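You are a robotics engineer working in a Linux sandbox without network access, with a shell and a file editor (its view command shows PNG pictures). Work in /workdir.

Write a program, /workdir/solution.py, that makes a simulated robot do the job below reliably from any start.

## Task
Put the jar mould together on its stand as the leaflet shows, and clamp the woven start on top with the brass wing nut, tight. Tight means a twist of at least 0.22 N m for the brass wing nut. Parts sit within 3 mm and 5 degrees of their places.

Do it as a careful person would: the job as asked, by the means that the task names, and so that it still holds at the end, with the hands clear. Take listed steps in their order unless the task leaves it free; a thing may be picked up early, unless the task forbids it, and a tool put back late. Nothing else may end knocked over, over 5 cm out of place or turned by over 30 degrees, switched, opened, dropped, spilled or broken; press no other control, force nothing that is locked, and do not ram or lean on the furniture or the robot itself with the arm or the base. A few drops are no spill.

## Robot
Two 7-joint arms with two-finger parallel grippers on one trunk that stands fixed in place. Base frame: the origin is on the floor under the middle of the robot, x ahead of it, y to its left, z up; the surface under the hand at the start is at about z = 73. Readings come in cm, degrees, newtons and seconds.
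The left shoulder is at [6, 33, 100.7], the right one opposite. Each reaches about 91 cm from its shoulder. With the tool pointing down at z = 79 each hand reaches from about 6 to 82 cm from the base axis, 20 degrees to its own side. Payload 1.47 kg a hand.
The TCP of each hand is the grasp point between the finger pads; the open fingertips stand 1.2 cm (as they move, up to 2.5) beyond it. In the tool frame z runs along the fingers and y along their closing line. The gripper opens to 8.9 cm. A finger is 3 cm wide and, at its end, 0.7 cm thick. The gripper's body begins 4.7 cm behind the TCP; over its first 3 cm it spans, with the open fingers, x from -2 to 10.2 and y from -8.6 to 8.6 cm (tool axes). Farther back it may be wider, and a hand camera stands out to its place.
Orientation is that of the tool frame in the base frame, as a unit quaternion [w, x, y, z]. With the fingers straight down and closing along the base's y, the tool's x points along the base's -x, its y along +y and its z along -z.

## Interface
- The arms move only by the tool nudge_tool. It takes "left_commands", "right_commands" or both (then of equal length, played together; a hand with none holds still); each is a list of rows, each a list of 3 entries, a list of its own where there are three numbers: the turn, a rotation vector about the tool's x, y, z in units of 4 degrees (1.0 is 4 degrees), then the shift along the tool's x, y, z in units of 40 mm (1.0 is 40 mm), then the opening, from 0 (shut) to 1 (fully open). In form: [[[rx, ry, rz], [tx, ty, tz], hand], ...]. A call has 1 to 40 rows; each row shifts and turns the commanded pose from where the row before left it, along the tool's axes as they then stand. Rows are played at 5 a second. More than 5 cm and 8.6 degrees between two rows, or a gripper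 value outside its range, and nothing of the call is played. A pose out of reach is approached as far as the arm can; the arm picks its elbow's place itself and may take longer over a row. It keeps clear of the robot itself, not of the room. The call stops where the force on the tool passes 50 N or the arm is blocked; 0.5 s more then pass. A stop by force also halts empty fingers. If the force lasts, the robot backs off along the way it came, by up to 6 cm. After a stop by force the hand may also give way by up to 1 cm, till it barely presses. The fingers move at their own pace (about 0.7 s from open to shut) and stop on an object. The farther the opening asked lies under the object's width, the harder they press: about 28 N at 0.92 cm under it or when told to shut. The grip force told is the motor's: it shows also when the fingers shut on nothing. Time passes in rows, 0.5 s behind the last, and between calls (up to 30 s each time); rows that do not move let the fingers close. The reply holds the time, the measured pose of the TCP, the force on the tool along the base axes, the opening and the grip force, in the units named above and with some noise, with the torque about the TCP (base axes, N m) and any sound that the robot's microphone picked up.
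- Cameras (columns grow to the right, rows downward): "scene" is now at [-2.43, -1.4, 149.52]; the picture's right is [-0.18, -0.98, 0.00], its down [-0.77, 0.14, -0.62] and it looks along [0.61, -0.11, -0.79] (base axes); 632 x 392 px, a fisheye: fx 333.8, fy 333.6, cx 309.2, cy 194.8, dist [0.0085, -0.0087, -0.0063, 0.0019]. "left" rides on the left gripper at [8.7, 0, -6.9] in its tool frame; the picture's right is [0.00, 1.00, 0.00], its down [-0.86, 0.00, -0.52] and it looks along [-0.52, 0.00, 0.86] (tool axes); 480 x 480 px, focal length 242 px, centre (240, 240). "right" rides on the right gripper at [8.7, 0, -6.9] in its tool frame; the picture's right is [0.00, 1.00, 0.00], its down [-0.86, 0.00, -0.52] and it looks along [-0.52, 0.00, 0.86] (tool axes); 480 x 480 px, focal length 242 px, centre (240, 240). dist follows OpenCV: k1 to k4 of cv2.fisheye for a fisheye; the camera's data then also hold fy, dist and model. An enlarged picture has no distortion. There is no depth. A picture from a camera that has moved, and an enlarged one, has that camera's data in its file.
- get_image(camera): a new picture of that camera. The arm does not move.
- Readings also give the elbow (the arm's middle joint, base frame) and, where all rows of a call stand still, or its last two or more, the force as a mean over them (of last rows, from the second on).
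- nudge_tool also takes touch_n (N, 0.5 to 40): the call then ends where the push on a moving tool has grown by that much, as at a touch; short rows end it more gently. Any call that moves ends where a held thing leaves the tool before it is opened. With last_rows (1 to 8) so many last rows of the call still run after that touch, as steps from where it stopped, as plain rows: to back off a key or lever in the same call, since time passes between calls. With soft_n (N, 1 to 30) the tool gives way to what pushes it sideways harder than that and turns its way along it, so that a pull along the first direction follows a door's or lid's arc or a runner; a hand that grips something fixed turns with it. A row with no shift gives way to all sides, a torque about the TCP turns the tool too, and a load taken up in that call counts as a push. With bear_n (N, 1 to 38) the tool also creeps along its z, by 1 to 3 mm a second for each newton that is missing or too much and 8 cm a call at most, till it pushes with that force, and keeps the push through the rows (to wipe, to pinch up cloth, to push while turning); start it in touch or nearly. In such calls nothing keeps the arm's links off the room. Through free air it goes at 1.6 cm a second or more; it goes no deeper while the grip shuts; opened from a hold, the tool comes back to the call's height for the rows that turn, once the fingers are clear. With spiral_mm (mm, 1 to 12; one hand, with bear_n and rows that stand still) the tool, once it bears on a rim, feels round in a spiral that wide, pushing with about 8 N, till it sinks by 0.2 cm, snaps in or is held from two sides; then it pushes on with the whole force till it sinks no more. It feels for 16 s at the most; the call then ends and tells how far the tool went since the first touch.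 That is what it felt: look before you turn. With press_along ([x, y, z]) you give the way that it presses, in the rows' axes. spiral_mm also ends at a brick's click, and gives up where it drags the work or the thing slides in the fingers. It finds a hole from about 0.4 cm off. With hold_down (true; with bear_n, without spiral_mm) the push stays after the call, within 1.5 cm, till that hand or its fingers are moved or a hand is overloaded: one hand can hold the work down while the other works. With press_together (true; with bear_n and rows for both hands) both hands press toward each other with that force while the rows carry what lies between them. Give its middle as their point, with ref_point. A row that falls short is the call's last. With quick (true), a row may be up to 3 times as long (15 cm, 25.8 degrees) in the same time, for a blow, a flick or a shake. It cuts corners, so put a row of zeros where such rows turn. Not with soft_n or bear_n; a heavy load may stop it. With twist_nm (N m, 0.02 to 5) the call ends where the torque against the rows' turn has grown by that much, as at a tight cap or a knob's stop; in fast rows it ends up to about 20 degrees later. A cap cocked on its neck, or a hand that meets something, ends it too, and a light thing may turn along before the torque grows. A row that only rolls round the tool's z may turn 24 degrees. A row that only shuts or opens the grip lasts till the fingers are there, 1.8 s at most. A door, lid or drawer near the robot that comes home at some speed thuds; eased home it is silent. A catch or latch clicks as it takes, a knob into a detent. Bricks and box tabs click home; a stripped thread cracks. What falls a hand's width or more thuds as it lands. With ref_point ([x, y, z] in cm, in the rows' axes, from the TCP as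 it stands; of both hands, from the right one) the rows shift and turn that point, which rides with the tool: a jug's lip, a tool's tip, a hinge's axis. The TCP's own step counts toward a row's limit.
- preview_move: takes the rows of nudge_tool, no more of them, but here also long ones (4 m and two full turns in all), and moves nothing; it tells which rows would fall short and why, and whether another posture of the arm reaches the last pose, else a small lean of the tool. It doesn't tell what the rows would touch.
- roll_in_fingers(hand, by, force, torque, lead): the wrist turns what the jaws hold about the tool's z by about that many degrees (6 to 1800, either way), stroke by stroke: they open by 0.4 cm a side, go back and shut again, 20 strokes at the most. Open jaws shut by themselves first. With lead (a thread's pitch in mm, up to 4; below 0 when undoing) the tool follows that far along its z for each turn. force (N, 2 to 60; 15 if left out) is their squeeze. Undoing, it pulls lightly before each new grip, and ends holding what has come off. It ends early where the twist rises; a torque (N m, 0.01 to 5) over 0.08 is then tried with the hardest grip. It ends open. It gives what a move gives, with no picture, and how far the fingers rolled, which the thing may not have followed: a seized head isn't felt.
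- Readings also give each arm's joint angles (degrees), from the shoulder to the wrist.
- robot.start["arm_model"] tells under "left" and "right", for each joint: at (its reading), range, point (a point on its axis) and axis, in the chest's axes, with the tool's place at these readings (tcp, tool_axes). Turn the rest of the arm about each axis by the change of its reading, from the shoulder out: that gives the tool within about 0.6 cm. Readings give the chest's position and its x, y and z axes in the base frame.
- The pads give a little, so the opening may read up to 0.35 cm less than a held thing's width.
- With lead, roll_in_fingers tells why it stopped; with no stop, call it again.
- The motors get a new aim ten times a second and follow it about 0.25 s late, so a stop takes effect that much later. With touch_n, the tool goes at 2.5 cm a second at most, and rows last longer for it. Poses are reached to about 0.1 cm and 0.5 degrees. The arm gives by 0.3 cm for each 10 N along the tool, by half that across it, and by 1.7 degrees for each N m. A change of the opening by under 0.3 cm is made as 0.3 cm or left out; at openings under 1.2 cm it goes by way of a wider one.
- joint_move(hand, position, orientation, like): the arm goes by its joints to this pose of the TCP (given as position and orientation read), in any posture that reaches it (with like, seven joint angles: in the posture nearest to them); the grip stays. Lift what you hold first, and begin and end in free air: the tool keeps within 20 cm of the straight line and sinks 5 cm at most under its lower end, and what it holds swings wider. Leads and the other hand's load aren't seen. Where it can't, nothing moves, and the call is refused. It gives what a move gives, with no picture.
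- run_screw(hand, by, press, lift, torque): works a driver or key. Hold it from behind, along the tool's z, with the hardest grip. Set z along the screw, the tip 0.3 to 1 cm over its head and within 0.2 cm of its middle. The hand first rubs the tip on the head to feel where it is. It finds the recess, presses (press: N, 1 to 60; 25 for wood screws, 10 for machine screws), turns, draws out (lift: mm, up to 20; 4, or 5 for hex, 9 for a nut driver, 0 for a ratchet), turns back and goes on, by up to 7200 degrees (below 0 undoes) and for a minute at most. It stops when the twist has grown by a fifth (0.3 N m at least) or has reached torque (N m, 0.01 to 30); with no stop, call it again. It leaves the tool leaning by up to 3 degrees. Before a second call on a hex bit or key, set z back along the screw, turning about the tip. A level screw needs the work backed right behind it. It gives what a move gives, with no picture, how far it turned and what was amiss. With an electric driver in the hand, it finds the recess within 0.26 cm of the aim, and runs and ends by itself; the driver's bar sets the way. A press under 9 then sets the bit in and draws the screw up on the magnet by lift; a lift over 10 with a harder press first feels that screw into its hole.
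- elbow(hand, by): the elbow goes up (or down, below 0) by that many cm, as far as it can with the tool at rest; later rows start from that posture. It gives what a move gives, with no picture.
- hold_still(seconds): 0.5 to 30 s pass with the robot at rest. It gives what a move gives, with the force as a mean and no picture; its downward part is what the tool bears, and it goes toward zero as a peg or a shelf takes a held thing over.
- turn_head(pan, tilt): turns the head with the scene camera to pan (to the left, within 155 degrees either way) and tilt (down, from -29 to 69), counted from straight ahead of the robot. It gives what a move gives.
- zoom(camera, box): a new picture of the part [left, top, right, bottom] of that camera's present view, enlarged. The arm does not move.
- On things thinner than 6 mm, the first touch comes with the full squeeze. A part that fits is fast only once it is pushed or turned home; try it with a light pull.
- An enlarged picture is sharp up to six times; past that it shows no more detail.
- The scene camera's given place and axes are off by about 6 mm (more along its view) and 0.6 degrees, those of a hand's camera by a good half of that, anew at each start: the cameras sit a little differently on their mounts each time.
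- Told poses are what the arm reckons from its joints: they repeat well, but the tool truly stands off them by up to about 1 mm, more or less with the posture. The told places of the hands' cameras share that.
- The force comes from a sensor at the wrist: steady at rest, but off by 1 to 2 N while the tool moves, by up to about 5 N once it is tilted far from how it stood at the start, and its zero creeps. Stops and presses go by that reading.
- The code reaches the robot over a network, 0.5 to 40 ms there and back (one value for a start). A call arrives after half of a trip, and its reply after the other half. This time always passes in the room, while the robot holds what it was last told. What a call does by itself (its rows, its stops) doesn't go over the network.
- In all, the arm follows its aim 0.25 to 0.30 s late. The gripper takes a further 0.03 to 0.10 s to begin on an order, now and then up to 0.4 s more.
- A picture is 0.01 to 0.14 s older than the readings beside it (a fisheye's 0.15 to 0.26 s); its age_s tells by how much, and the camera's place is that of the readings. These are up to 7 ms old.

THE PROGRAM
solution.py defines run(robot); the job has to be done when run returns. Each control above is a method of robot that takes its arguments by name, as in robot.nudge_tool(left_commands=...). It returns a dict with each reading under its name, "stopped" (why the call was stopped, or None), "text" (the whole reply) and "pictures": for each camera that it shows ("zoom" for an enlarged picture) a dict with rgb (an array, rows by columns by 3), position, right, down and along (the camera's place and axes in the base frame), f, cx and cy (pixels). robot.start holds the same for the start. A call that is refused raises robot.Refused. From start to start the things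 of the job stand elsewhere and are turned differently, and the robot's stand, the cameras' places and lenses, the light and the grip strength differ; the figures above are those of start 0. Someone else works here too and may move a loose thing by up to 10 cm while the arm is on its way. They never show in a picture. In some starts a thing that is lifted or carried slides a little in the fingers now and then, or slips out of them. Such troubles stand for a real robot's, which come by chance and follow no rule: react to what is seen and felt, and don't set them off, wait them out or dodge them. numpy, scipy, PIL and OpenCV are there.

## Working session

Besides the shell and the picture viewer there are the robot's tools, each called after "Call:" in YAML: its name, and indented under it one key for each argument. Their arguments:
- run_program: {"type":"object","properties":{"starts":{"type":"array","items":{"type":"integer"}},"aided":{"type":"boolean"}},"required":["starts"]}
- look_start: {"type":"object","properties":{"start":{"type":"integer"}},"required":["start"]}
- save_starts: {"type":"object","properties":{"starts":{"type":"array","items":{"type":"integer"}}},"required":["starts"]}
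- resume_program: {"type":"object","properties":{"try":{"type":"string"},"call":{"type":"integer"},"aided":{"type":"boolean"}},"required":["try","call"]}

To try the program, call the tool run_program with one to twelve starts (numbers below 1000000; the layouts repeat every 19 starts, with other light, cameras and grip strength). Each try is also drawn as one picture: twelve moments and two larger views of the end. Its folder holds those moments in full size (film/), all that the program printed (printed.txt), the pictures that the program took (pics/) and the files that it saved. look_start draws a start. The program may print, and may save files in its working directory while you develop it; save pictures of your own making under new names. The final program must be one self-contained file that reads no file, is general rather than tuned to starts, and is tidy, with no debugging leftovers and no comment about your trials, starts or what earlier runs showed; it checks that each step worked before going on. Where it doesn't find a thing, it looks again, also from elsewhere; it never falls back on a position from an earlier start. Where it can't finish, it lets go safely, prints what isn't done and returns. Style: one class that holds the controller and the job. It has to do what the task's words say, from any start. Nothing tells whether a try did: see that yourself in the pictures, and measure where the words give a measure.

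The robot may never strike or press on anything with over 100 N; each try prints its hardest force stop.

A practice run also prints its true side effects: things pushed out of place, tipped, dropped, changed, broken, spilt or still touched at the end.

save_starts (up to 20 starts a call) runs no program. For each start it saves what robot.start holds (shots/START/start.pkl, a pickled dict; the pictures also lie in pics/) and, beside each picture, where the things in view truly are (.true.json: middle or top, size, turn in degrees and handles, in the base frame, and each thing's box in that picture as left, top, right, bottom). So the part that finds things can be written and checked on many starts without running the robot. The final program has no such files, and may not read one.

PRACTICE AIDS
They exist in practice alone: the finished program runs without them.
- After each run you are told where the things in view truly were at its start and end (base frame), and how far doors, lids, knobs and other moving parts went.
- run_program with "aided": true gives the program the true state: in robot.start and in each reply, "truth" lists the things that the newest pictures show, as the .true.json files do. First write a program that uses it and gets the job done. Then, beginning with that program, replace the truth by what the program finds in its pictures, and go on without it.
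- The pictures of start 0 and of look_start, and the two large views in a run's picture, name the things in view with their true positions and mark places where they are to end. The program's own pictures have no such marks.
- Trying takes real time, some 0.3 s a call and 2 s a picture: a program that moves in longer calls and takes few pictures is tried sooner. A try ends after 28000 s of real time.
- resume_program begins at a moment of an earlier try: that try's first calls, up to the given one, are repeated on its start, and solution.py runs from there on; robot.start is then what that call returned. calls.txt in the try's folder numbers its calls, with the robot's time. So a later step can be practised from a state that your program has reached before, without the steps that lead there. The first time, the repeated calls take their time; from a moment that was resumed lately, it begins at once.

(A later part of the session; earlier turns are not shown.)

```bash
cd /workdir && cat src/d_job.py
```

```text
# ---------------------------------------------------------------- the job

PARTS = (WIDE, NARROW, CORE, HOOP, DISC, NUT)
PLAIN = Record(way=[(0, 2.9)], slack=0.0, caught=0.9, spiral=np.inf)    # to the table or a rack
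DOWN = pose(turn=180 * Y)
PARK = {hand: pose((24, 50 * side, 112), 90 * side * Z) @ DOWN for hand, side in SIDE.items()}
PARK_JOINTS = [18, -57, -30, 125.5, -25.5, 106, -96]
EXTRA_MOVE = 2.2          # what it costs to set a part down on the way and take it anew
KIT_RADIUS = 58           # how far from the stand the kit is laid out
FAIR_FIT, GOOD_FIT, SURE_FIT = 0.45, 0.6, 0.8
# Offsets to try for a part that sticks: along the camera's view, where it is least sure, and across.
FEELING_ROUND = ((0, 0), (.2, 0), (-.2, 0), (0, .18), (0, -.18), (.4, 0), (-.4, 0), (.2, .2), (-.2, -.2))
MOST_TROUBLES, SAME_TROUBLES = 30, 10     # when to give up: after so many in all, or alike in a row
MOST_PUSHES = 20
MISHAPS = RuntimeError, ValueError, IndexError    # a failed step, or sums that find no answer
TIGHT = 0.34              # N m, with a margin over what is asked


class MouldBuilder:
    """The controller and the job. A step that goes wrong raises RuntimeError."""

    def __init__(self, robot):
        self.robot, self.state = robot, robot.start
        self.errors = {camera: np.zeros(6) for camera in ('scene', *HANDS)}
        self.gaps = {hand: robot.start[hand + '_finger_gap'] for hand in HANDS}
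        self.grips = {kind.name: list_grips(kind) for kind in PARTS}
        self.troubles, self.failures, self.misses = [], [], []
        self.tried_at, self.pushed_at = [], []    # places of grasps and pushes since a part was last taken
        self.table = 73.0
        self.things, self.tiles, self.holes, self.seats = [], [], [], []
        self.stand = self.area = self.held = self.lens = self.tight_at = None

    # ------------------------------------------------------------ moving

    def call(self, control, **arguments):
        try:
            self.state = {**self.state, **getattr(self.robot, control)(**arguments)}
        except self.robot.Refused as refusal:
            raise RuntimeError(f'{control} was refused: {refusal}') from refusal
        if self.held:
            self.held.part.pose = self.tool(self.held.hand) @ self.held.at
        return self.state

    def tool(self, hand):
        w, x, y, z = self.state[hand + '_orientation']
        return frame(*Rotation.from_quat([x, y, z, w]).as_matrix().T, self.state[hand + '_position'])

    def gap(self, hand):
        return self.state[hand + '_finger_gap']

    def play(self, hand, rows, **options):
        """Plays rows and tells whether something stopped them."""
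        for first in range(0, len(rows), 40):
            self.call('nudge_tool', **{hand + '_commands': rows[first:first + 40]}, **options)
            stopped = self.state['stopped'] or ''
            if self.held and ('left the tool' in stopped or self.gap(hand) < self.held.gap - 0.2):
                self.lose_hold()
            if stopped:
                return True
        return False

    def lose_hold(self):
        part, self.held = self.held.part, None
        self.forget(part)
        raise RuntimeError(f'the {part.kind.name} slipped out of the fingers')

    def follow(self, hand, poses, step, turn, **options):
        rows = rows_through(self.tool(hand), poses, self.gaps[hand] / FULL_GAP, step, turn)
        return self.play(hand, rows, **options)

    def feel(self, hand, shift, touch, step=0.5):
        """Shifts the tool slowly and tells whether it touched something."""
        return self.follow(hand, [moved(self.tool(hand), shift)], step, 4, touch_n=touch)

    def rest(self, hand, **options):
        self.play(hand, [[[0, 0, 0], [0, 0, 0], self.gaps[hand] / FULL_GAP]] * 3, **options)

    def bearing_down(self, hand, force):
        return {'bear_n': force, 'press_along': (-self.tool(hand)[2, :3]).tolist()}

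    def set_gap(self, hand, gap):
        gap = float(np.clip(gap, 0, FULL_GAP))
        if gap != self.gaps[hand]:
            self.gaps[hand] = gap
            self.rest(hand)

    def settle(self, hand, goal):
        """A short move that brings the tool, or the origin of what it holds, exactly to its place."""
        point = self.held.at[:3, 3] if self.held else np.zeros(3)
        touched = self.follow(hand, [goal], 0.5, 2, touch_n=6)
        for _ in range(2):
            miss = (apply(goal, point) - apply(self.tool(hand), point)).round(1)
            if miss.any() and not touched:
                touched = self.feel(hand, miss, 6)
        if touched or norm(apply(goal, point) - apply(self.tool(hand), point)) > 0.3:
            raise RuntimeError(f'the {hand} hand is kept from its place')

    def others(self, *excepted):
        return [thing for thing in self.things if all(thing is not one for one in excepted)]

    def maps(self, *excepted):
        return height_maps(self.others(*excepted), self.table)

    def in_reach(self, hand, goals):
        """Whether the arm can go through these tool poses, one after the other."""
        marks = coordinates(hand, np.array([self.tool(hand), *goals]))
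        poses = tool_at(hand, np.vstack([between(a, b, 14) for a, b in zip(marks, marks[1:])]))
        rows = rows_through(self.tool(hand), poses, self.gaps[hand] / FULL_GAP, 40, 120)
        try:
            return 'every row is in reach' in self.robot.preview_move(
                **{hand + '_commands': rows[:40]})['text']
        except self.robot.Refused:
            return False

    def travel(self, hand, goal):
        """Takes the hand and its load to a tool pose, round what is in the way; slowly where it is tight."""
        load = apply(self.held.at, self.held.part.kind.cloud) if self.held else np.zeros((0, 3))
        maps, gap = self.maps(self.held and self.held.part), self.gap(hand)
        route = find_route(maps, hand, self.tool(hand), goal, gap, load)
        if route is None:
            raise RuntimeError(f'there is no free way for the {hand} hand')
        tight = ~is_free(maps, 2, hand, route, np.vstack([finger_points(gap, gap), load]))
        tight = np.convolve(tight, (1, 1))[:-1] > 0
        for stretch in np.split(np.arange(len(route)), np.flatnonzero(np.diff(tight)) + 1):
            if self.follow(hand, route[stretch], 3, 8, **({'touch_n': 15} if tight[stretch[0]] else {})):
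                raise RuntimeError(f'the {hand} hand met something on its way')
            if norm((self.tool(hand) - route[stretch[-1]])[:3, 3]) > 1.5:
                raise RuntimeError(f'the {hand} hand did not get through')

    def is_parked(self, hand):
        return np.allclose(self.state[hand + '_joint angles'], PARK_JOINTS, atol=12)

    def park(self, hand):
        """Takes an arm out of the way and out of the head's view, and unwinds its joints."""
        if self.stand and not self.is_parked(hand):
            with suppress(RuntimeError):
                self.travel(hand, PARK[hand])
        if self.is_parked(hand):
            return
        rise = 106 - self.tool(hand)[2, 3]
        if rise > 0:
            self.feel(hand, rise * Z, 10)
        x, y, z, w = Rotation.from_matrix(PARK[hand][:3, :3]).as_quat().tolist()
        with suppress(RuntimeError):
            self.call('joint_move', hand=hand, position=PARK[hand][:3, 3].tolist(),
                      orientation=[w, x, y, z], like=PARK_JOINTS)
        if norm((self.tool(hand) - PARK[hand])[:3, 3]) > 10:
            raise RuntimeError(f'the {hand} arm does not get out of the way')

    def make_room_for(self, hand):
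        """Parks the other arm, and this one as well if its shoulder has wound up towards its end."""
        self.park(OTHER[hand])
        first, _, third = self.state[hand + '_joint angles'][:3]
        if abs(first) > 115 or abs(third) > 85:
            self.park(hand)

    # ------------------------------------------------------------ looking

    def zoom(self, camera, pixel, half, size):
        left, top = np.clip(pixel - half, 0, np.subtract(size, 2 * half)).astype(int).tolist()
        box = [left, top, left + 2 * half, top + 2 * half]
        return self.call('zoom', camera=camera, box=box)['pictures']['zoom']

    def scene_view(self, point, half=95):
        """An enlarged picture from the head's camera, so many of its pixels round a point."""
        lens, mount = self.lens, camera_pose(self.lens)
        matrix = np.array([[lens['f'], 0, lens['cx']], [0, lens['fy'], lens['cy']], [0, 0, 1]])
        pixel = cv2.fisheye.projectPoints(apply(inv(mount), point).reshape(1, 1, 3), np.zeros(3),
                                          np.zeros(3), matrix, np.array(lens['dist']))[0].ravel()
        picture = self.zoom('scene', pixel, half, lens['rgb'].shape[1::-1])
        return make_view(picture, 'scene', mount, self.errors['scene'], [])

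    def hand_view(self, hand, points, margin=1.0):
        """An enlarged picture from a hand's camera that takes in these points."""
        local = apply(inv(self.tool(hand) @ HAND_CAMERA), points)
        depth = local[:, 2:].clip(2)
        pixels, spare = 240 + 242 * local[:, :2] / depth, 242 * margin / depth
        low, high = (pixels - spare).min(0).clip(0, 480), (pixels + spare).max(0).clip(0, 480)
        picture = self.zoom(hand, (low + high) / 2, int(max(40, *(high - low) / 2)), (480, 480))
        return make_view(picture, hand, camera_pose(picture), self.errors[hand],
                         finger_things(self.tool(hand), self.gap(hand)))

    def look_at(self, hand, thing, margin=1.0):
        return self.hand_view(hand, apply(thing.pose, thing.kind.cloud), margin)

    def refit(self, thing, views, shift, turn, axes=np.eye(4)):
        """Corrects a thing's pose by about so much and tells how well the views bear it out."""
        prior, results = belief(thing, shift, turn, axes), []
        slid = match(thing.kind, [thing.pose], views[0], self.others(thing), 2 * np.max(shift))
        shares = 0.1, 0.05, 0.025, 0.012, 0.012
        for thing.pose, first in [(prior.pose, 0), (prior.pose, 2)] + [(T, 1) for _, T in slid]:
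            fit([prior], views, self.things, shares[first:])
            results.append((np.mean([quality(thing, view, self.things, 0.7) for view in views]), thing.pose))
        goodness, thing.pose = max(results, key=lambda result: result[0])
        return goodness

    def survey(self):
        """Parks the arms and pictures the table with the head's camera."""
        for hand in HANDS:
            self.park(hand)
        self.call('turn_head', pan=0, tilt=52)
        self.lens = self.call('get_image', camera='scene')['pictures']['scene']
        self.tiles = [self.scene_view((55, y, self.table + 3)) for y in (-48, -12, 24)]

    def overviews(self):
        """Pictures the table from high above it with the hands' cameras."""
        views = []
        for hand, side in SIDE.items():
            self.set_gap(hand, FULL_GAP)
            for x, y, turn in ((46, 22, 60), (40, 5, 30)):
                self.travel(hand, pose((x, side * y, 112), side * turn * Z) @ DOWN)
                views.append(self.hand_view(hand, apply(self.tool(hand) @ HAND_CAMERA, [54 * Z]), 32))
            self.park(hand)
        return views

    def viewpoints(self, hand, thing, away):
        """The tool poses from which a hand's camera sees a thing from so far, with their costs."""
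        turns = np.array([pose(turn=azimuth * Z) @ pose(turn=(180 - tilt) * Y)
                          for azimuth in range(0, 360, 15) for tilt in (-30, -15, 0, 15, 30)])
        tools = moved(turns, centre_of(thing) - apply(turns, apply(HAND_CAMERA, away * Z)))
        costs = strain(hand, tools, 2.0)
        costs[~is_free(self.maps(), 3, hand, tools, finger_points(FULL_GAP, 0))] = np.inf
        tools, costs = tools[np.isfinite(costs)], costs[np.isfinite(costs)]
        points = apply(thing.pose, thing.kind.skin[::8])
        seen = [in_sight(thing, points, eye, self.things).mean()
                for eye in apply(tools, HAND_CAMERA[:3, 3])]
        return tools, costs + 8 * (1 - np.array(seen))

    def go_round(self, hand, thing, away, count):
        """Takes a hand's camera to up to so many unlike viewpoints on a thing, pausing at each."""
        self.make_room_for(hand)
        tools, costs = self.viewpoints(hand, thing, away)
        sights, unlike = tools[:, :3] @ HAND_CAMERA[:, 2], np.full(len(tools), 48.0)
        for _ in range(3 * count):
            if not count or not np.isfinite(costs).any():
                return
            way = distance(coordinates(hand, tools), coordinates(hand, self.tool(hand)))
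            best = np.argmin(0.5 * costs + way / 40 - unlike / 12)
            costs[best] = np.inf
            if self.in_reach(hand, [tools[best]]):
                self.travel(hand, tools[best])
                unlike = np.minimum(unlike, angle_between(sights, sights[best]))
                count -= 1
                yield

    # ------------------------------------------------------------ finding things

    def search(self, kind, views, poses, others, floor=None, places=None, within=None):
        """Likely poses of a kind, on a floor or on whatever is there, by quality; the best first."""
        height = np.mean([apply(T, kind.centre)[2] for T in poses])
        maps, found = height_maps(others, self.table), []
        for view in views:
            points = places or [
                ray_point(view, spot, floor + height) if floor else landing(view, spot, maps, height)
                for spot in coloured_spots(kind, view, others, self.area, 7)]
            here = [np.append(point[:2], floor or max(point[2] - height, self.table))
                    for point in points if most_central(views, point) is view]
            found += sightings(kind, view, others, here, poses, within or 0.5 * kind.radius + 2.5)
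        return sorted(found, key=lambda f: -f[0])

    def add(self, kind, T):
        self.things.append(Record(kind=kind, pose=T))
        return self.things[-1]

    def forget(self, thing):
        self.things = self.others(thing)

    def distrust(self, part):
        """Forgets a part, and asks for better evidence before it is believed to be there again."""
        self.forget(part)
        self.misses.append((part.kind, centre_of(part)))

    def all_of(self, *kinds):
        return [thing for thing in self.things if any(thing.kind is kind for kind in kinds)]

    def find_laid_out(self, kind, views, places=None, within=None):
        """Finds a thing that stands as the kit is laid out; None if there is none."""
        found = self.search(kind, views, resting_poses(kind, [Z], 15), self.things,
                            self.table + kind.foot, places, within)
        return self.add(kind, found[0][1]) if found and found[0][0] > FAIR_FIT else None

    def find_kit(self, views):
        """Finds the stand, the racks with their staves and what else is in plain view."""
        places, bare = bare_table(views, self.table)
< truncated lines 286-721 >
...        raise RuntimeError(f'the {part.kind.name} does not come free')
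        self.check_hold()

    def check_hold(self):
        """Looks how the part sits in the fingers now: it may have slid, or swung between the pads."""
        hand, part, before = self.held.hand, self.held.part, self.held.part.pose
        tool = self.tool(hand)
        best = self.refit(part, [self.look_at(hand, part)], (0.4, 0.03, 0.4), (1, 5, 1), tool), part.pose
        if best[0] < SURE_FIT:
            view, pads = self.look_at(hand, part, 0.6 * part.kind.radius), apply(tool, 1.2 * Z)
            guesses = [(moved(before, -drop * Z), 0.05 + drop / 15) for drop in (0, 0.6, 1.2)]
            if best[0] < GOOD_FIT:
                swung = [turned(before, angle * tool[:3, 1], pads) for angle in range(-84, 85, 6)]
                guesses += [(T, 0.2) for _, T in match(part.kind, swung, view, self.others(part), 0.7)[:3]]
            for part.pose, doubt in guesses:
                goodness = self.refit(part, [view], (0.4, 0.1, 0.4), (3, 5, 3), tool) - doubt
                best = max(best, (goodness, part.pose), key=lambda entry: entry[0])
        goodness, part.pose = best
        self.held.at = inv(tool) @ part.pose
        if goodness < FAIR_FIT:
            raise RuntimeError(f'the {part.kind.name} is not as it was in the fingers')

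    def seeming_offset(self, hand, point):
        """How far off a point on the stand looks from where the hand is, by the stand and the mould."""
        view = self.hand_view(hand, point + np.vstack([ring(3.5, 0), 1.5 * Z]), 0.5)
        told = eye_of(view)
        seated = [part for part in self.all_of(WIDE, NARROW, CORE, HOOP) if self.is_seated(part)]
        beliefs = [belief(part, (0.1, 0.1, 0.03), 0.5) for part in seated]
        fit([belief(self.stand, 0.001, 0.001), *beliefs], [view], self.things,
            (0.025, 0.012, 0.006, 0.006), wobble=0.1)
        for prior in beliefs:
            prior.thing.pose = prior.pose
        return apply(told @ inv(eye_of(view)), point) - point

    def put(self, goal, manner):
        """Carries the part to a pose and lowers it by touch, feeling round if it stops too high."""
        hand, part, held = self.held.hand, self.held.part, self.held
        stations = [moved(goal, offset_from(goal, offset)) for offset in manner.way]
        self.travel(hand, stations[0] @ inv(held.at))
        self.check_hold()
        if manner is not PLAIN:
            landmark = goal[:3, 3] + (13 * Z if manner is CORE else 0)
            offset = self.seeming_offset(hand, landmark)
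            goal, *stations = (moved(T, offset) for T in (goal, *stations))
        for station in stations[:-1]:
            self.settle(hand, station @ inv(held.at))
        maps = self.maps(part)
        sideways = unit(np.cross(Z, centre_of(part) - (self.tool(hand) @ HAND_CAMERA)[:3, 3]))
        for ahead, aside in FEELING_ROUND:
            shift = ahead * np.cross(sideways, Z) + aside * sideways
            self.settle(hand, moved(stations[-1], shift) @ inv(held.at))
            heights = np.arange(0, manner.slack + 0.05, 0.1)
            tools = np.array([moved(goal, z * Z) @ inv(held.at) for z in heights])
            blocked = ~is_free(maps, 0, hand, tools, finger_points(held.grip.gap, held.grip.width))
            lowest = max(heights[blocked & (heights > 0.15)], default=-0.4)
            self.feel(hand, (goal[2, 3] + lowest - part.pose[2, 3]) * Z, 3.5, 0.3)
            if manner.spiral < (part.pose - goal)[2, 3] < manner.caught + 0.8:
                self.rest(hand, spiral_mm=5, **self.bearing_down(hand, 4))
            if (part.pose - goal)[2, 3] < manner.caught or 'it sank' in (self.state['stopped'] or ''):
                return
            self.feel(hand, (stations[-1] - part.pose)[2, 3] * Z, 12)
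            self.check_hold()
        raise RuntimeError(f'the {part.kind.name} does not go into its place')

    def release(self):
        """Opens the fingers and draws them back."""
        held, self.held = self.held, None
        self.set_gap(held.hand, held.grip.gap)
        self.feel(held.hand, -(held.grip.depth + STAND_OFF) * self.tool(held.hand)[:3, 2], 8)

    def drag(self, part):
        """Draws a part that no grip can reach towards the open table."""
        for drag in self.drags(part)[:10] if len(self.pushed_at) < MOST_PUSHES else ():
            hand = drag.hand
            self.make_room_for(hand)
            if self.in_reach(hand, [drag.tool, moved(drag.tool, drag.shift - 2 * Z)]):
                break
        else:
            self.distrust(part)
            raise RuntimeError(f'no hand can get at the {part.kind.name}')
        self.pushed_at.append(drag.tip)
        self.set_gap(hand, 0)
        self.travel(hand, drag.tool)
        if not self.feel(hand, -3.2 * Z, 2.5, 0.3):
            raise RuntimeError(f'the fingertips touch nothing at the {part.kind.name}')
        self.follow(hand, [moved(self.tool(hand), drag.shift)], 0.6, 4, touch_n=15,
                    **self.bearing_down(hand, 3))
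        self.feel(hand, 6 * Z, 10)
        part.pose = drag.end
        self.inspect(part)

    def set_aside(self):
        """Puts what is held back where it came from or, failing that, down on the open table."""
        hand, part = self.held.hand, self.held.part
        self.feel(hand, lift_from(self.maps(part), part) * Z, 12)
        try:
            self.put(self.held.origin, PLAIN)
        except RuntimeError:
            if not self.held:
                return
            self.put_anywhere()
        self.release()
        self.inspect(part)

    def put_anywhere(self):
        """Lowers what is held until it touches, over a bare place if the hand can get to one."""
        hand, part, maps = self.held.hand, self.held.part, self.maps(self.held.part)
        spots = self.free_spots(part.kind.radius, maps) + (part.kind.radius + 2) * Z
        tools = np.array([moved(turned(self.tool(hand), angle * Z, centre_of(part)), spot - centre_of(part))
                          for spot in spots for angle in range(0, 360, 30)])
        costs = strain(hand, tools) + distance(coordinates(hand, tools),
                                               coordinates(hand, self.tool(hand))) / 20
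        costs[~is_free(maps, 1, hand, tools, finger_points(FULL_GAP, 0))] = np.inf
        for tool in tools[costs.argsort()[:5]]:
            try:
                self.travel(hand, tool)
                break
            except RuntimeError:
                if not self.held:
                    raise
        self.feel(hand, (self.table - self.tool(hand)[2, 3]) * Z, 3)

    def can_make(self, move, part):
        """Whether there is a way for a move, and the arm can follow it."""
        maps, grip = self.maps(part), move.grip
        gate = moved(move.goal, offset_from(move.goal, move.manner.way[0]))
        lifted = moved(move.start, lift_from(maps, part) * Z)
        route = find_route(maps, move.hand, lifted @ grip.tool, gate @ grip.tool, grip.width,
                           apply(inv(grip.tool), part.kind.cloud))
        if route is None:
            return False
        self.make_room_for(move.hand)
        return self.in_reach(move.hand, [move.start @ grip.tool, *route[::4], move.goal @ grip.tool])

    def bring(self, part, seat):
        """Takes a part to its seat, or one move nearer to it. One that cannot be taken is dragged."""
        move = next((move for move in self.moves(part, seat)[:25] if self.can_make(move, part)), None)
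        if not move or (len(self.tried_at) > 3 + 2 * len(self.pushed_at) and self.drags(part)):
            return self.drag(part)
        self.failures.append((part.kind, move.hand, move.grip.group))
        self.tried_at.append((move.start @ move.grip.tool)[:3, 3])
        part.pose = move.start
        self.pick(move.hand, part, move.grip)
        self.tried_at, self.pushed_at = [], []
        self.put(move.goal, move.manner)
        if move.manner is NUT:
            self.turn_nut(move.hand, ref_point=self.held.at[:3, 3].tolist())
        self.release()
        if move.manner is not NUT:
            part.pose = move.goal
        spread = (0.3, 2) if move.manner is PLAIN else ((0.1, 0.1, 0.3), 0.7)
        goodness = self.refit(part, [self.look_at(move.hand, part)], *spread)
        if goodness >= (SURE_FIT if move.manner is PLAIN else GOOD_FIT):
            self.failures.pop()
        elif not self.inspect(part):
            raise RuntimeError(f'the {part.kind.name} is not where it was put')
        if self.sits(part, seat) and move.manner is not NUT:
            part.pose = move.goal

    # ------------------------------------------------------------ the wing nut

    def roll(self, hand, angle, step, **options):
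        """Rolls the tool about its own axis; a positive angle tightens a nut."""
        count = int(np.ceil(abs(angle) / step))
        row = [[0, 0, angle / count / 4], [0, 0, 0], self.gaps[hand] / FULL_GAP]
        return self.play(hand, [row] * count, **options)

    def turn_nut(self, hand, **options):
        """Turns the held nut as far as the wrist can, under a light push; tells whether it bound."""
        angle = 120 - coordinates(hand, self.tool(hand))[5]
        return self.roll(hand, angle, 10, bear_n=3, twist_nm=0.1, **options)

    def twist(self, hand):
        self.rest(hand)
        return self.state[hand + '_wrist_torque'][2]

    def pull_tight(self, hand, zero):
        """Turns the nut on by small steps while it resists; the twist once it is tight, else None."""
        for step in range(18):
            self.roll(hand, 2, 1)
            twist = self.twist(hand) - zero
            if twist > TIGHT:
                return twist
            if twist < 0.015 * (step - 4):
                break
        return None

    def wing_grasp(self, hand, nut, centre):
        """The upright tool pose on the nut's wings from which the wrist can make half a turn."""
        along = unit(nut.pose[:3, 0] * (1, 1, 0))
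        at = np.append(centre[:2], nut.pose[2, 3] + 1.35 + tip_reach(0.4))
        tools = np.array([frame(x, np.cross(-Z, x), -Z, at) for x in (along, -along)])
        return tools[abs(coordinates(hand, tools)[:, 5] + 60).argmin()]

    def tighten(self):
        """Runs the nut down in half turns and tightens it by the wrist's torque reading."""
        nut, = self.all_of(NUT)
        centre = self.stand.pose[:3, 3]
        hand = min(HANDS, key=lambda hand: strain(hand, self.wing_grasp(hand, nut, centre))
                   + 0.01 * norm(self.tool(hand)[:3, 3] - centre))
        self.make_room_for(hand)
        self.set_gap(hand, 5.9)
        self.travel(hand, moved(self.wing_grasp(hand, nut, centre), 2.5 * Z))
        if self.refit(nut, [self.look_at(hand, nut)], 0.2, (0.3, 0.3, 15)) < FAIR_FIT:
            self.forget(nut)
            raise RuntimeError('the wing nut is not on the rod')
        centre, top = nut.pose[:3, 3], nut.pose[2, 3]
        grip = Record(gap=2.5, depth=1.0)
        for stroke in range(24):
            self.settle(hand, self.wing_grasp(hand, nut, centre))
            zero = self.twist(hand)
            self.grasp(hand, nut, grip, 0.4, 0)
            if self.turn_nut(hand):
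                self.tight_at = self.pull_tight(hand, zero)
            if self.tight_at:
                self.release()
                self.refit(nut, [self.look_at(hand, nut)], 0.3, (0.3, 0.3, 5))
                return
            if stroke > 5 and top - nut.pose[2, 3] < 0.03 * stroke:
                self.release()
                raise RuntimeError('the wing nut does not take the thread')
            self.held = None
            self.set_gap(hand, 5.9)
            self.roll(hand, -180, 20)
        raise RuntimeError('the wing nut does not come tight')

    # ------------------------------------------------------------ the whole

    def assemble(self):
        """Seats the parts in the leaflet's order; of like parts, one that has fallen goes first."""
        for _ in range(30):
            seats = self.open_seats()
            if not seats:
                return
            seat = seats[0]
            loose = [part for part in self.all_of(seat.kind) if not self.is_seated(part)]
            if not loose:
                self.locate(seat.kind)
                continue
            self.bring(min(loose, key=lambda part: norm(centre_of(part) - centre_of(seat))
                           + 50 * (part.pose[2, 2] > 0.9)), seat)
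            if seat.kind is HOOP:
                self.check_mould()
        raise RuntimeError('the parts do not stay in their places')

    def back_off(self):
        """Sets down what is held and raises the hands."""
        if self.held:
            with suppress(RuntimeError):
                self.set_aside()
        for hand in HANDS:
            tool = self.tool(hand)
            if tool[2, 3] < self.table + 22:
                self.set_gap(hand, max(self.gaps[hand], self.gap(hand) + 1))
                self.feel(hand, -3 * tool[:3, 2], 8)
                self.feel(hand, (self.table + 22 - self.tool(hand)[2, 3]) * Z, 8)

    def get_bearings(self):
        """Finds the kit and calibrates on it. The head's camera and the hands' take turns to look."""
        self.survey()
        self.things, self.stand = [], None
        for error in self.errors.values():
            error[:] = 0
        self.find_kit(self.overviews() if len(self.troubles) % 2 else self.tiles)
        self.calibrate()
        self.lay_out_seats()

    def attempt(self):
        """Looks how things stand and does what is left of the job."""
        if self.seats:
            self.take_stock()
        else:
            self.get_bearings()
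        if not self.tight_at:
            self.check_mould()
            self.find_missing()
            self.assemble()
            self.tighten()
            self.take_stock()

    def is_hopeless(self):
        last = self.troubles[-SAME_TROUBLES:]
        return len(self.troubles) >= MOST_TROUBLES or (len(last) == SAME_TROUBLES and len(set(last)) == 1)

    def report(self):
        left = [f'{seat.kind.name} not seen in its place' for seat in self.open_seats()]
        if not self.seats:
            left.append('nothing put together')
        if not self.tight_at:
            left.append('wing nut not tight')
        if left:
            print(f'Not done: {", ".join(left)}.')
        else:
            print(f'The mould is together and the wing nut is tight at {self.tight_at:.2f} N m.')

    def do_job(self):
        while not self.is_hopeless():
            try:
                self.attempt()
                break
            except MISHAPS as trouble:
                self.troubles.append(str(trouble))
                print(f'Trouble: {trouble}.')
                with suppress(*MISHAPS):
                    self.back_off()
        for hand in HANDS:
            with suppress(*MISHAPS):
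                self.park(hand)
        self.report()


def run(robot):
    MouldBuilder(robot).do_job()
```

```bash
cd /workdir && sed -n 284,520p src/d_job.py
```

```text
        """Finds the stand, the racks with their staves and what else is in plain view."""
        places, bare = bare_table(views, self.table)
        if bare.sum() < 500:
            raise RuntimeError('the table is not in view')
        self.area = whole_table = solid(np.vstack([places[bare] - Z, places[bare] + Z]))
        stand = self.find_laid_out(STAND, views)
        if not stand:
            raise RuntimeError('the stand is not in view')
        near = places[bare & (norm(places - centre_of(stand), axis=-1) < KIT_RADIUS)]
        self.area = solid(np.vstack([near - Z, near + Z]))
        racks = []
        for kind in (NARROW, WIDE):
            staves = [centre_of(stave) for _ in range(3) if (stave := self.find_laid_out(kind, views))]
            racks.append(staves and self.find_laid_out(RACK, views, [np.mean(staves, 0)],
                                                       17 - 5 * len(staves)))
        if not all(racks):
            raise RuntimeError('the racks are not in view')
        leftward = centre_of(racks[1]) - centre_of(racks[0])
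        stand.pose = max(twins(STAND, stand.pose), key=lambda T: T[:3, 1] @ leftward)
        behind = apply(stand.pose, (25, 0, 10))
        self.find_laid_out(LEAFLET, [self.scene_view(behind, 190)], [behind], 20)
        self.find_laid_out(CORE, views)
        self.find_laid_out(HOOP, views)
        disc = self.find_laid_out(DISC, views)
        if board := self.find_laid_out(BOARD, views, disc and [centre_of(disc)], 6):
            board.pose = min(twins(BOARD, board.pose),
                             key=lambda T: norm((T @ PEG_ON_BOARD)[:3, 3] - centre_of(disc or stand)))
        self.stand, self.area = stand, whole_table

    def feel_table(self, hand):
        """Measures the table's height with the shut fingertips."""
        maps = self.maps()
        tools = np.array([pose(spot + (tip_reach(0) + 1.5) * Z, roll * Z) @ DOWN
                          for spot in self.free_spots(4, maps) for roll in range(0, 360, 30)])
        costs = strain(hand, tools, 2.0) + distance(coordinates(hand, tools),
                                                    coordinates(hand, self.tool(hand))) / 40
        costs += 9 * ~is_free(maps, 1, hand, tools, finger_points(0, 0))
        self.set_gap(hand, 0)
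        self.travel(hand, tools[costs.argmin()])
        if not self.feel(hand, -3 * Z, 2.5, 0.2):
            raise RuntimeError('the table is not felt where it is seen')
        self.table = self.tool(hand)[2, 3] - tip_reach(0)
        self.feel(hand, 1.5 * Z, 10)

    def calibrate(self):
        """Corrects all cameras and all poses together, from several looks at the same things."""
        views, leaflets = list(self.tiles), self.all_of(LEAFLET)
        known = self.others(*leaflets)
        for hand in HANDS:
            self.set_gap(hand, FULL_GAP)
            for _ in self.go_round(hand, self.stand, 33, 4):
                wide, close = (self.look_at(hand, self.stand, margin) for margin in (99, 1))
                line_up(wide, known)
                fixed = [belief(thing, 0.001, 0.001) for thing in known]
                fit(fixed, [wide], self.things, (0.2, 0.1, 0.05), wobble=2)
                close.nudge += wide.nudge
                views += [wide, close]
        cameras = {view.camera for view in views}
        self.level(known)
        fit([belief(thing, (3, 3, 0.3), (0.2, 0.2, 5)) for thing in known], views, self.things,
            (0.1, 0.07, 0.05, 0.025), 0.06, cameras)
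        if min(quality(self.stand, view, self.things) for view in views[-1:len(self.tiles):-2]) < 0.4:
            raise RuntimeError('the looks at the stand do not agree')
        self.table = self.stand.pose[2, 3] - STAND.foot
        self.feel_table(hand)
        self.level(known)
        fit([belief(thing, (1, 1, 0.005), (0.1, 0.1, 5)) for thing in known], views, self.things,
            (0.05, 0.025, 0.012, 0.012), 0.06, cameras)
        self.level(leaflets)
        fit([belief(leaflet, (3, 3, 0.01), (0.01, 0.01, 10)) for leaflet in leaflets], views, self.things,
            (0.2, 0.2, 0.1, 0.05, 0.025))
        self.holes = [stave.pose[:3, 3] for stave in self.all_of(WIDE, NARROW)]
        for board in self.all_of(BOARD):
            self.add(PEG, board.pose @ PEG_ON_BOARD)

    def level(self, things):
        """Sets things upright at the heights at which the kit is laid out."""
        for thing in things:
            T = turned(thing.pose, turn_between(np.eye(4), with_up(thing.pose[:3, 2])), centre_of(thing))
            thing.pose = moved(T, (self.table + thing.kind.foot - T[2, 3]) * Z)

    def rate(self, part, views, maps):
        """Fits a part's pose to the views; 0 if it cannot lie so, else how well the best two agree."""
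        fit([belief(part, 1, 10)], views, self.things, (0.15, 0.1, 0.05, 0.025, 0.012))
        cloud = apply(part.pose, part.kind.cloud)
        if (cloud[:, 2].min() < self.table - 1 or clashes(part, self.others(part))
                or room(maps, 0, cloud).min() > 2):
            return 0.0
        return np.mean(sorted(quality(part, view, self.things) for view in views)[-2:])

    def explain(self, part, views):
        """Tries ever more unusual poses until one suits the views; tells how well the best does."""
        kind, others, maps, centre = part.kind, self.others(part), self.maps(part), centre_of(part)
        pairs = [(views[-1], views[-2]), (views[-2], views[-1])]
        ranking = [(self.rate(part, views, maps), part.pose)]
        for stage in range(4):
            for view, other_view in pairs if ranking[0][0] < 0.92 else ():
                if stage:
                    guesses = [guess for _, T in ranking[:4 - stage]
                               for guess in match(kind, tipped(kind, T), view, others, 1.5)[:2]]
                else:
                    poses = resting_poses(kind, kind.rests, 15)
                    guesses = self.search(kind, [view], poses, others, places=[centre])[:4]
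                    guesses += [guess for guess in self.search(kind, [view], poses, others)
                                if norm(apply(guess[1], kind.centre) - centre) < 2 * kind.radius + 4][:2]
                for _, T in guesses:
                    for part.pose in (T, in_depth(kind, T, view, other_view, others)):
                        ranking.append((self.rate(part, views, maps), part.pose))
                ranking.sort(key=lambda entry: -entry[0])
            if not 0.3 < ranking[0][0] < SURE_FIT:
                break
        goodness, part.pose = ranking[0]
        return goodness

    def inspect(self, part, least=GOOD_FIT):
        """Looks at a part from several sides and works out how it lies; forgets it if it is not there."""
        hand = min(HANDS, key=lambda hand: norm(SHOULDER[hand] - centre_of(part)))
        self.set_gap(hand, FULL_GAP)
        views, goodness = [], 0
        for _ in self.go_round(hand, part, 2 * part.kind.radius + 18, 4):
            views.append(self.hand_view(hand, centre_of(part)[None], part.kind.radius + 4))
            if len(views) > 1:
                goodness = self.explain(part, views)
                if not 0.3 < goodness < SURE_FIT:
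                    break
        if goodness < max(least, GOOD_FIT + 0.07 * self.doubts(part.kind, centre_of(part))):
            self.forget(part)
            return False
        if self.ground(part):
            self.refit(part, views, (0.3, 0.3, 0.01), (0.2, 0.2, 3))
        return True

    def doubts(self, kind, centre):
        """From 0 to 3: more where such a part was reached for in vain, and most outside the kit."""
        if norm(centre - centre_of(self.stand)) > KIT_RADIUS:
            return 3
        return min(3, sum(missed is kind and norm(centre - place) < 5 for missed, place in self.misses))

    def ground(self, part):
        """Sets a part's pose down on what it stands on, and level if it nearly is; tells if it could."""
        T, axis = part.pose, part.pose[:3, 2] * np.sign(part.pose[2, 2])
        if angle_between(axis, Z) < 7:
            T = turned(T, turn_between(np.eye(4), with_up(axis)), centre_of(part))
        height = room(self.maps(part), 0, apply(T, part.kind.corners)).min() + LEEWAYS[0][1]
        if abs(height) < 0.45:
            part.pose = moved(T, -height * Z)
        return abs(height) < 0.45

    def outlooks(self):
        """Sets of views that between them cover the table: the head's first, then the hands'."""
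        yield self.tiles
        yield [self.scene_view((x, y, self.table)) for x, y in (
            (30, -40), (30, 10), (55, 60), (55, -80))]
        for x, y in ((0, 0), (15, 22), (15, -22), (-14, 22), (-14, -22), (5, 45), (5, -45)):
            spot = Record(kind=DISC, pose=moved(self.stand.pose, (x, y, -2)))
            hand = min(HANDS, key=lambda hand: norm(SHOULDER[hand] - centre_of(spot)))
            self.set_gap(hand, FULL_GAP)
            for _ in self.go_round(hand, spot, 32, 2):
                yield [self.look_at(hand, spot, 99)]

    def locate(self, kind):
        """Finds a part that may lie anywhere and any way up, or may have fallen into its seat."""
        poses = resting_poses(kind, kind.rests, 15)
        seats = [seat for seat in self.open_seats()[:1] if seat.kind is kind]
        for views in self.outlooks():
            tried = []
            for goodness, T in self.search(kind, views, poses, self.things):
                centre = apply(T, kind.centre)
                if (goodness > 0.3 + 0.1 * self.doubts(kind, centre) and len(tried) < 2
                        and all(norm(centre - other) > 4 for other in tried)):
                    tried.append(centre)
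                    if self.inspect(self.add(kind, T)):
                        return
            if seats and self.find_at(seats.pop()):
                return
        raise RuntimeError(f'the {kind.name} is nowhere to be seen')

    def find_at(self, seat):
        """Whether a part is found at its seat. The core is felt for, as it is dark inside the mould."""
        if seat.kind is not CORE:
            return self.inspect(self.add(seat.kind, seat.pose), SURE_FIT)
        height = self.feel_for_core(seat)
        if height > 0.6:
            return self.inspect(self.add(CORE, moved(seat.pose, height * Z)))
        if height > -0.3:
            self.add(CORE, seat.pose)
        return height > -0.3

    def feel_for_core(self, seat):
        """How high over the seated core's top the fingertips come to rest, astride the rod."""
        gap = 1.6
        place = apply(seat.pose, (CORE_HEIGHT + tip_reach(gap)) * Z)
        tools = np.array([pose(place + 6 * Z, roll * Z) @ DOWN for roll in range(0, 360, 30)])
        hand = min(HANDS, key=lambda hand: strain(hand, tools).min())
        above = tools[strain(hand, tools).argmin()]
        self.make_room_for(hand)
        self.set_gap(hand, gap)
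        self.travel(hand, above)
        self.settle(hand, above)
        self.feel(hand, -6.6 * Z, 2.5, 0.3)
        height = self.tool(hand)[2, 3] - place[2]
        self.feel(hand, 6 * Z, 10)
        return height

    def find_missing(self):
        """Looks for the parts whose places are not known, so that no route runs into them."""
        for kind in PARTS:
            with suppress(RuntimeError):
                for _ in range(sum(seat.kind is kind for seat in self.seats) - len(self.all_of(kind))):
                    self.locate(kind)

    def check_parts(self, parts, views):
        """Inspects those of the parts that should be in plain view and are not seen where they were."""
        for part in parts:
            if part.kind is CORE and self.is_seated(part):
                continue
            others, qualities = self.others(part), []
            for view in views:
                if outline(part, view, others, 100).share > 0.4:
                    fitted = Record(kind=part.kind, pose=part.pose)
                    fit([belief(fitted, 0.1, 1)], [view], others, (0.025, 0.012))
                    qualities.append(quality(fitted, view, others, 0.3))
            if max(qualities, default=1) < 0.5:
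                self.inspect(part)

    def check_mould(self):
        """Looks from two sides whether the seated parts are still in their places."""
        seated = [part for part in self.all_of(*PARTS) if self.is_seated(part)]
        hand = min(HANDS, key=lambda hand: norm(self.tool(hand)[:3, 3] - centre_of(self.stand)))
        if seated:
            self.set_gap(hand, FULL_GAP)
            self.check_parts(seated, [self.look_at(hand, self.stand)
                                      for _ in self.go_round(hand, self.stand, 30, 2)])

    def take_stock(self):
        self.survey()
        self.check_parts(self.all_of(*PARTS), self.tiles)
```

```bash
cd /workdir && sed -n 520,724p src/d_job.py
```

```text
        self.check_parts(self.all_of(*PARTS), self.tiles)

    # ------------------------------------------------------------ planning

    def lay_out_seats(self):
        """The parts' places on the stand, in the leaflet's order."""
        places = [(kind, pose(SOCKET_RADIUS * heading(angle), angle * Z))
                  for kind, angles in ((WIDE, (270, 30, 150)), (NARROW, (90, 330, 210)))
                  for angle in angles]
        places += [(kind, pose(z * Z)) for kind, z in (
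            (CORE, 0), (HOOP, 10), (DISC, 11.75), (NUT, 12.95))]
        self.seats = [Record(kind=kind, pose=self.stand.pose @ T) for kind, T in places]

    def sits(self, part, seat):
        off = (part.pose - seat.pose)[:3, 3]
        if part.kind is NUT:
            return norm(off[:2]) < 0.5 and -1.5 < off[2] < 0.4 and part.pose[2, 2] > 0.99
        axes = (2, 0) if part.kind.symmetry == 1 else (2,)
        return (norm(off) < 0.45
                and all(angle_between(part.pose[:3, i], seat.pose[:3, i]) < 4.5 for i in axes))

    def is_seated(self, part):
        return any(self.sits(part, seat) for seat in self.seats if seat.kind is part.kind)

    def open_seats(self):
        return [seat for seat in self.seats
                if not any(self.sits(part, seat) for part in self.all_of(seat.kind))]

    def free_spots(self, radius, maps):
        """A few bare places on the table, in front of the stand if it may be."""
        places, bare = bare_table(self.tiles, self.table)
        near = norm(places - centre_of(self.stand), axis=-1) < KIT_RADIUS - 8
        empty = (bare & near & (room(maps, 1, places) > -1)).astype(np.uint8)
        room_around = cv2.distanceTransform(empty, cv2.DIST_L2, 5)
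        spots = places[room_around >= min(radius + 3, room_around.max())]
        wishes = apply(self.stand.pose, [(-14, -15, 0), (-14, 0, 0), (-14, 15, 0)])
        return spots[np.unique(norm(spots - wishes[:, None], axis=2).argmin(1))]

    def nut_rests(self):
        """Upright on the mould or on a rack; on its side, with the lower wing over a rack's edge."""
        edges = [pose((3.2 * x, 4.7 * y, 0), (90 - 90 * x) * Z) for x in (-1, 1) for y in (-1, 1)]
        edges += [pose(13.5 * y * Y, 90 * y * Z) for y in (-1, 1)]
        on_rack = [edge @ pose((-1.7, 0, 0.94), 21 * Y) @ pose(turn=a * X) @ pose(-Z)
                   for edge in edges for a in (-90, 90)]
        on_rack += [pose(y * Y, a * Z) for y in (-4.7, 4.7) for a in range(0, 180, 30)]
        return ([rack.pose @ T for rack in self.all_of(RACK) for T in on_rack]
                + [self.stand.pose @ pose(2.15 * heading(a) + 12.05 * Z, (a + 90) * Z)
                   for a in range(0, 360, 30)])

    def rests(self, part, maps):
        """Poses in which a part can be set down on the way, by place and twin."""
        kind, spots = part.kind, self.free_spots(part.kind.radius, maps)
        places = spots if kind.symmetry > 1 else [
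            hole for hole in self.holes if (room(maps, 0, hole + ring(4.5, 0.5)) > 0).all()]
        poses = [pose(place, a * Z) for place in places for a in range(0, 360 // kind.symmetry, 30)]
        if kind is NUT:
            poses += self.nut_rests()
        else:
            up = part.pose[2, :3]
            ups = [*kind.lying] + [up] * all(angle_between(up, other) > 15 for other in (Z, *kind.lying))
            poses += [moved(T, spot - apply(T, kind.centre) * (1, 1, 0))
                      for spot in spots for T in resting_poses(kind, ups, 30)]
        return np.array([twins(kind, T)[::1 + kind.symmetry // 12] for T in poses])

    def moves(self, part, seat):
        """The moves that take a part to its seat or to a rest on the way there, the best first."""
        kind, grips, maps = part.kind, self.grips[part.kind.name], self.maps(part)
        starts, goals = twins(kind, part.pose), twins(kind, seat.pose)
        if kind is NUT:
            goals = twins(DISC, seat.pose)
        own, picks, puts, found = {}, {}, {}, []
        grasps = (starts @ grips.tool[:, None])[..., None, :3, 3]
        tries = (norm(grasps - np.reshape(self.tried_at, (-1, 3)), axis=-1) < 2.5).sum(-1)

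        def offer(hand, ends, poses, manner):
            costs = own[hand] + picks[hand].min(1) + ends.min(1)
            found.extend((costs[i], hand, i, poses[ends[i].argmin()], manner)
                         for i in best_of_groups(grips, costs))

        for hand in HANDS:
            own[hand] = grips.cost + sum(
                (grips.group == group) + 1.0 * (abs(grips.group - group) < 200)
                for failed, by, group in self.failures if failed is kind and by == hand)
            picks[hand] = grip_costs(maps, hand, grips, starts, PLAIN) + 5 * (tries - 1).clip(0)
            puts[hand] = grip_costs(maps, hand, grips, goals, kind)
            if kind is NUT:
                roll = coordinates(hand, goals @ grips.tool[:, None])[..., 5]
                puts[hand][~grips.plain[:, None] | (roll > -100)] = np.inf
            offer(hand, puts[hand], goals, kind)
        rests = self.rests(part, maps)
        if min((f[0] for f in found), default=np.inf) > EXTRA_MOVE + 2:
            stays = {hand: grip_costs(maps, hand, grips, rests.reshape(-1, 4, 4), PLAIN)
                     .reshape(-1, *rests.shape[:2]) for hand in HANDS}
            places = apply(rests[:, 0], kind.centre)
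            extra = EXTRA_MOVE + sum(norm(places - centre_of(end), axis=1) for end in (part, seat)) / 40
            onward = np.full(len(rests), np.inf)
            for hand in HANDS * 2:
                stay = stays[hand].min(2)
                ends = own[hand] + np.minimum(puts[hand].min(1), (stay + onward).min(1))
                onward = np.minimum(onward, extra + (ends[:, None] + stay).min(0))
            for hand in HANDS:
                offer(hand, (stays[hand] + onward[:, None]).reshape(len(grips.cost), -1),
                      rests.reshape(-1, 4, 4), PLAIN)
        return [Record(cost=cost, hand=hand, start=starts[picks[hand][i].argmin()], goal=goal,
                       manner=manner, grip=Record(**{key: row[i] for key, row in vars(grips).items()}))
                for cost, hand, i, goal, manner in sorted(found, key=lambda f: f[0])]

    def slides(self, part, maps):
        """Pushes that a part is free to follow, each with a point on its line and the pose it leads to.

        A long part may also be pushed near one end, which turns it.
        """
        centre, cloud = centre_of(part), apply(part.pose, part.kind.cloud)
        least = min(room(maps, 0, cloud).min(), 0) - 0.3
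        for way in ring(1, 0, range(0, 360, 20)):
            across = np.cross(Z, way)
            for lever in (0, -1, 1) if np.ptp(cloud @ across) > 9 else (0,):
                for length in range(1, 13):
                    shift = length * way * (1 - 0.45 * abs(lever))
                    end = moved(turned(part.pose, -7 * lever * length * Z, centre), shift)
                    if (room(maps, 0, apply(end, part.kind.cloud)).min() < least
                            or not self.on_table(centre + shift + 8 * way)):
                        break
                    if length % 3 == 0:
                        yield Record(through=centre + 3.5 * lever * across, shift=length * way, end=end)

    def on_table(self, point):
        return inside(self.area, np.append(point[:2], self.table))

    def fingertip_places(self, part, slide, maps):
        """Where the fingertips can start a push, on the part or behind it, and their idle way."""
        way, cloud = unit(slide.shift), apply(part.pose, part.kind.cloud) - slide.through
        cloud = cloud[abs(cloud @ np.cross(Z, way)) < 1.5]
        near = np.vstack([0 * Z, cloud[abs(cloud @ way) < 1.5]])
        top = slide.through + near[near[:, 2] > near[:, 2].max() - 0.2].mean(0)
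        yield top, 0 * way
        for idle in (1, 3):
            behind = slide.through + way * ((cloud @ way).min() - idle - 0.6)
            behind[2] -= room(maps, 0, behind)
            if behind[2] < top[2] - 0.3 and self.on_table(behind - 2 * way):
                yield behind, idle * way

    def drags(self, part):
        """Ways to slide a part with the shut fingertips to where it can be gripped; the best first."""
        maps, everything, grips = self.maps(part), self.maps(), self.grips[part.kind.name]
        slides, fingers, found = list(self.slides(part, maps)), finger_points(0, 0), []
        ends = np.reshape([slide.end for slide in slides], (-1, 4, 4))
        gains = np.min([(grip_costs(maps, hand, grips, ends, PLAIN) + grips.cost[:, None]).min(0)
                        for hand in HANDS], axis=0).clip(0, 12)
        spots = self.free_spots(part.kind.radius, maps)
        gains += 0.3 * norm(apply(ends, part.kind.centre)[:, None] - spots, axis=2).min(1)
        leans = [0 * Z, *(lean for tilt in (20, 40) for lean in ring(tilt, 0, range(0, 360, 45)))]
        turns = np.array([pose(turn=lean) @ pose(turn=roll * Z) @ DOWN
                          for lean in leans for roll in range(0, 360, 45)])
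        for i in gains.argsort()[:30]:
            for tip, idle in self.fingertip_places(part, slides[i], maps):
                tools = moved(turns, tip + 0.6 * Z - apply(turns, tip_reach(0) * Z))
                cost = gains[i] + 5 * (not idle.any()) + 3 * sum(norm(tip - t) < 2 for t in self.pushed_at)
                for hand in HANDS:
                    costs = np.where(is_free(everything, 0, hand, tools, fingers), cost, np.inf)
                    for share in np.linspace(0, 1, 4):
                        T = moved(tools, share * (slides[i].shift + idle))
                        costs += np.where(is_free(maps, 0, hand, T, fingers), strain(hand, T) / 4, np.inf)
                    if np.isfinite(costs).any():
                        found.append(Record(cost=costs.min(), hand=hand, shift=slides[i].shift + idle,
                                            tip=tip, end=ends[i], tool=moved(tools[costs.argmin()], 1.5 * Z)))
        return sorted(found, key=lambda drag: drag.cost)

    # ------------------------------------------------------------ handling

    def grasp(self, hand, part, grip, width, aim):
        self.set_gap(hand, aim)
        if self.state[hand + '_grip_force'] < 10:
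            self.set_gap(hand, aim - 0.35)
        if not -0.25 < self.gap(hand) - width < 0.3 or self.state[hand + '_grip_force'] < 8:
            raise RuntimeError(f'the fingers did not get the {part.kind.name}')
        self.held = Record(hand=hand, part=part, grip=grip, gap=self.gap(hand), origin=part.pose,
                           at=inv(self.tool(hand)) @ part.pose)

    def confirm(self, hand, part, least):
        """Corrects a part's pose by a close look; forgets the part if it is not there."""
        if self.refit(part, [self.look_at(hand, part)], (0.5, 0.5, 0.03), (0.5, 0.5, 4)) < least:
            self.distrust(part)
            raise RuntimeError(f'the {part.kind.name} is not where it was')

    def pick(self, hand, part, grip):
        """Takes a part and lifts it clear."""
        back = pose(-(grip.depth + STAND_OFF) * Z)
        self.set_gap(hand, grip.gap)
        self.travel(hand, part.pose @ grip.tool @ back)
        self.confirm(hand, part, GOOD_FIT)
        grasp = part.pose @ grip.tool
        self.settle(hand, grasp @ back)
        if self.feel(hand, (grasp - self.tool(hand))[:3, 3], 4):
            if norm((grasp - self.tool(hand))[:3, 3]) > 0.4:
                raise RuntimeError(f'the fingers met something on their way to the {part.kind.name}')
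            self.feel(hand, 0.2 * Z, 10)
        self.confirm(hand, part, FAIR_FIT)
        self.grasp(hand, part, grip, grip.width, grip.width - grip.squeeze)
        self.held.at[1, 3] = inv(grip.tool)[1, 3]
        if self.feel(hand, lift_from(self.maps(part), part) * Z, 12):
            raise RuntimeError(f'the {part.kind.name} does not come free')
        self.check_hold()

    def check_hold(self):
```

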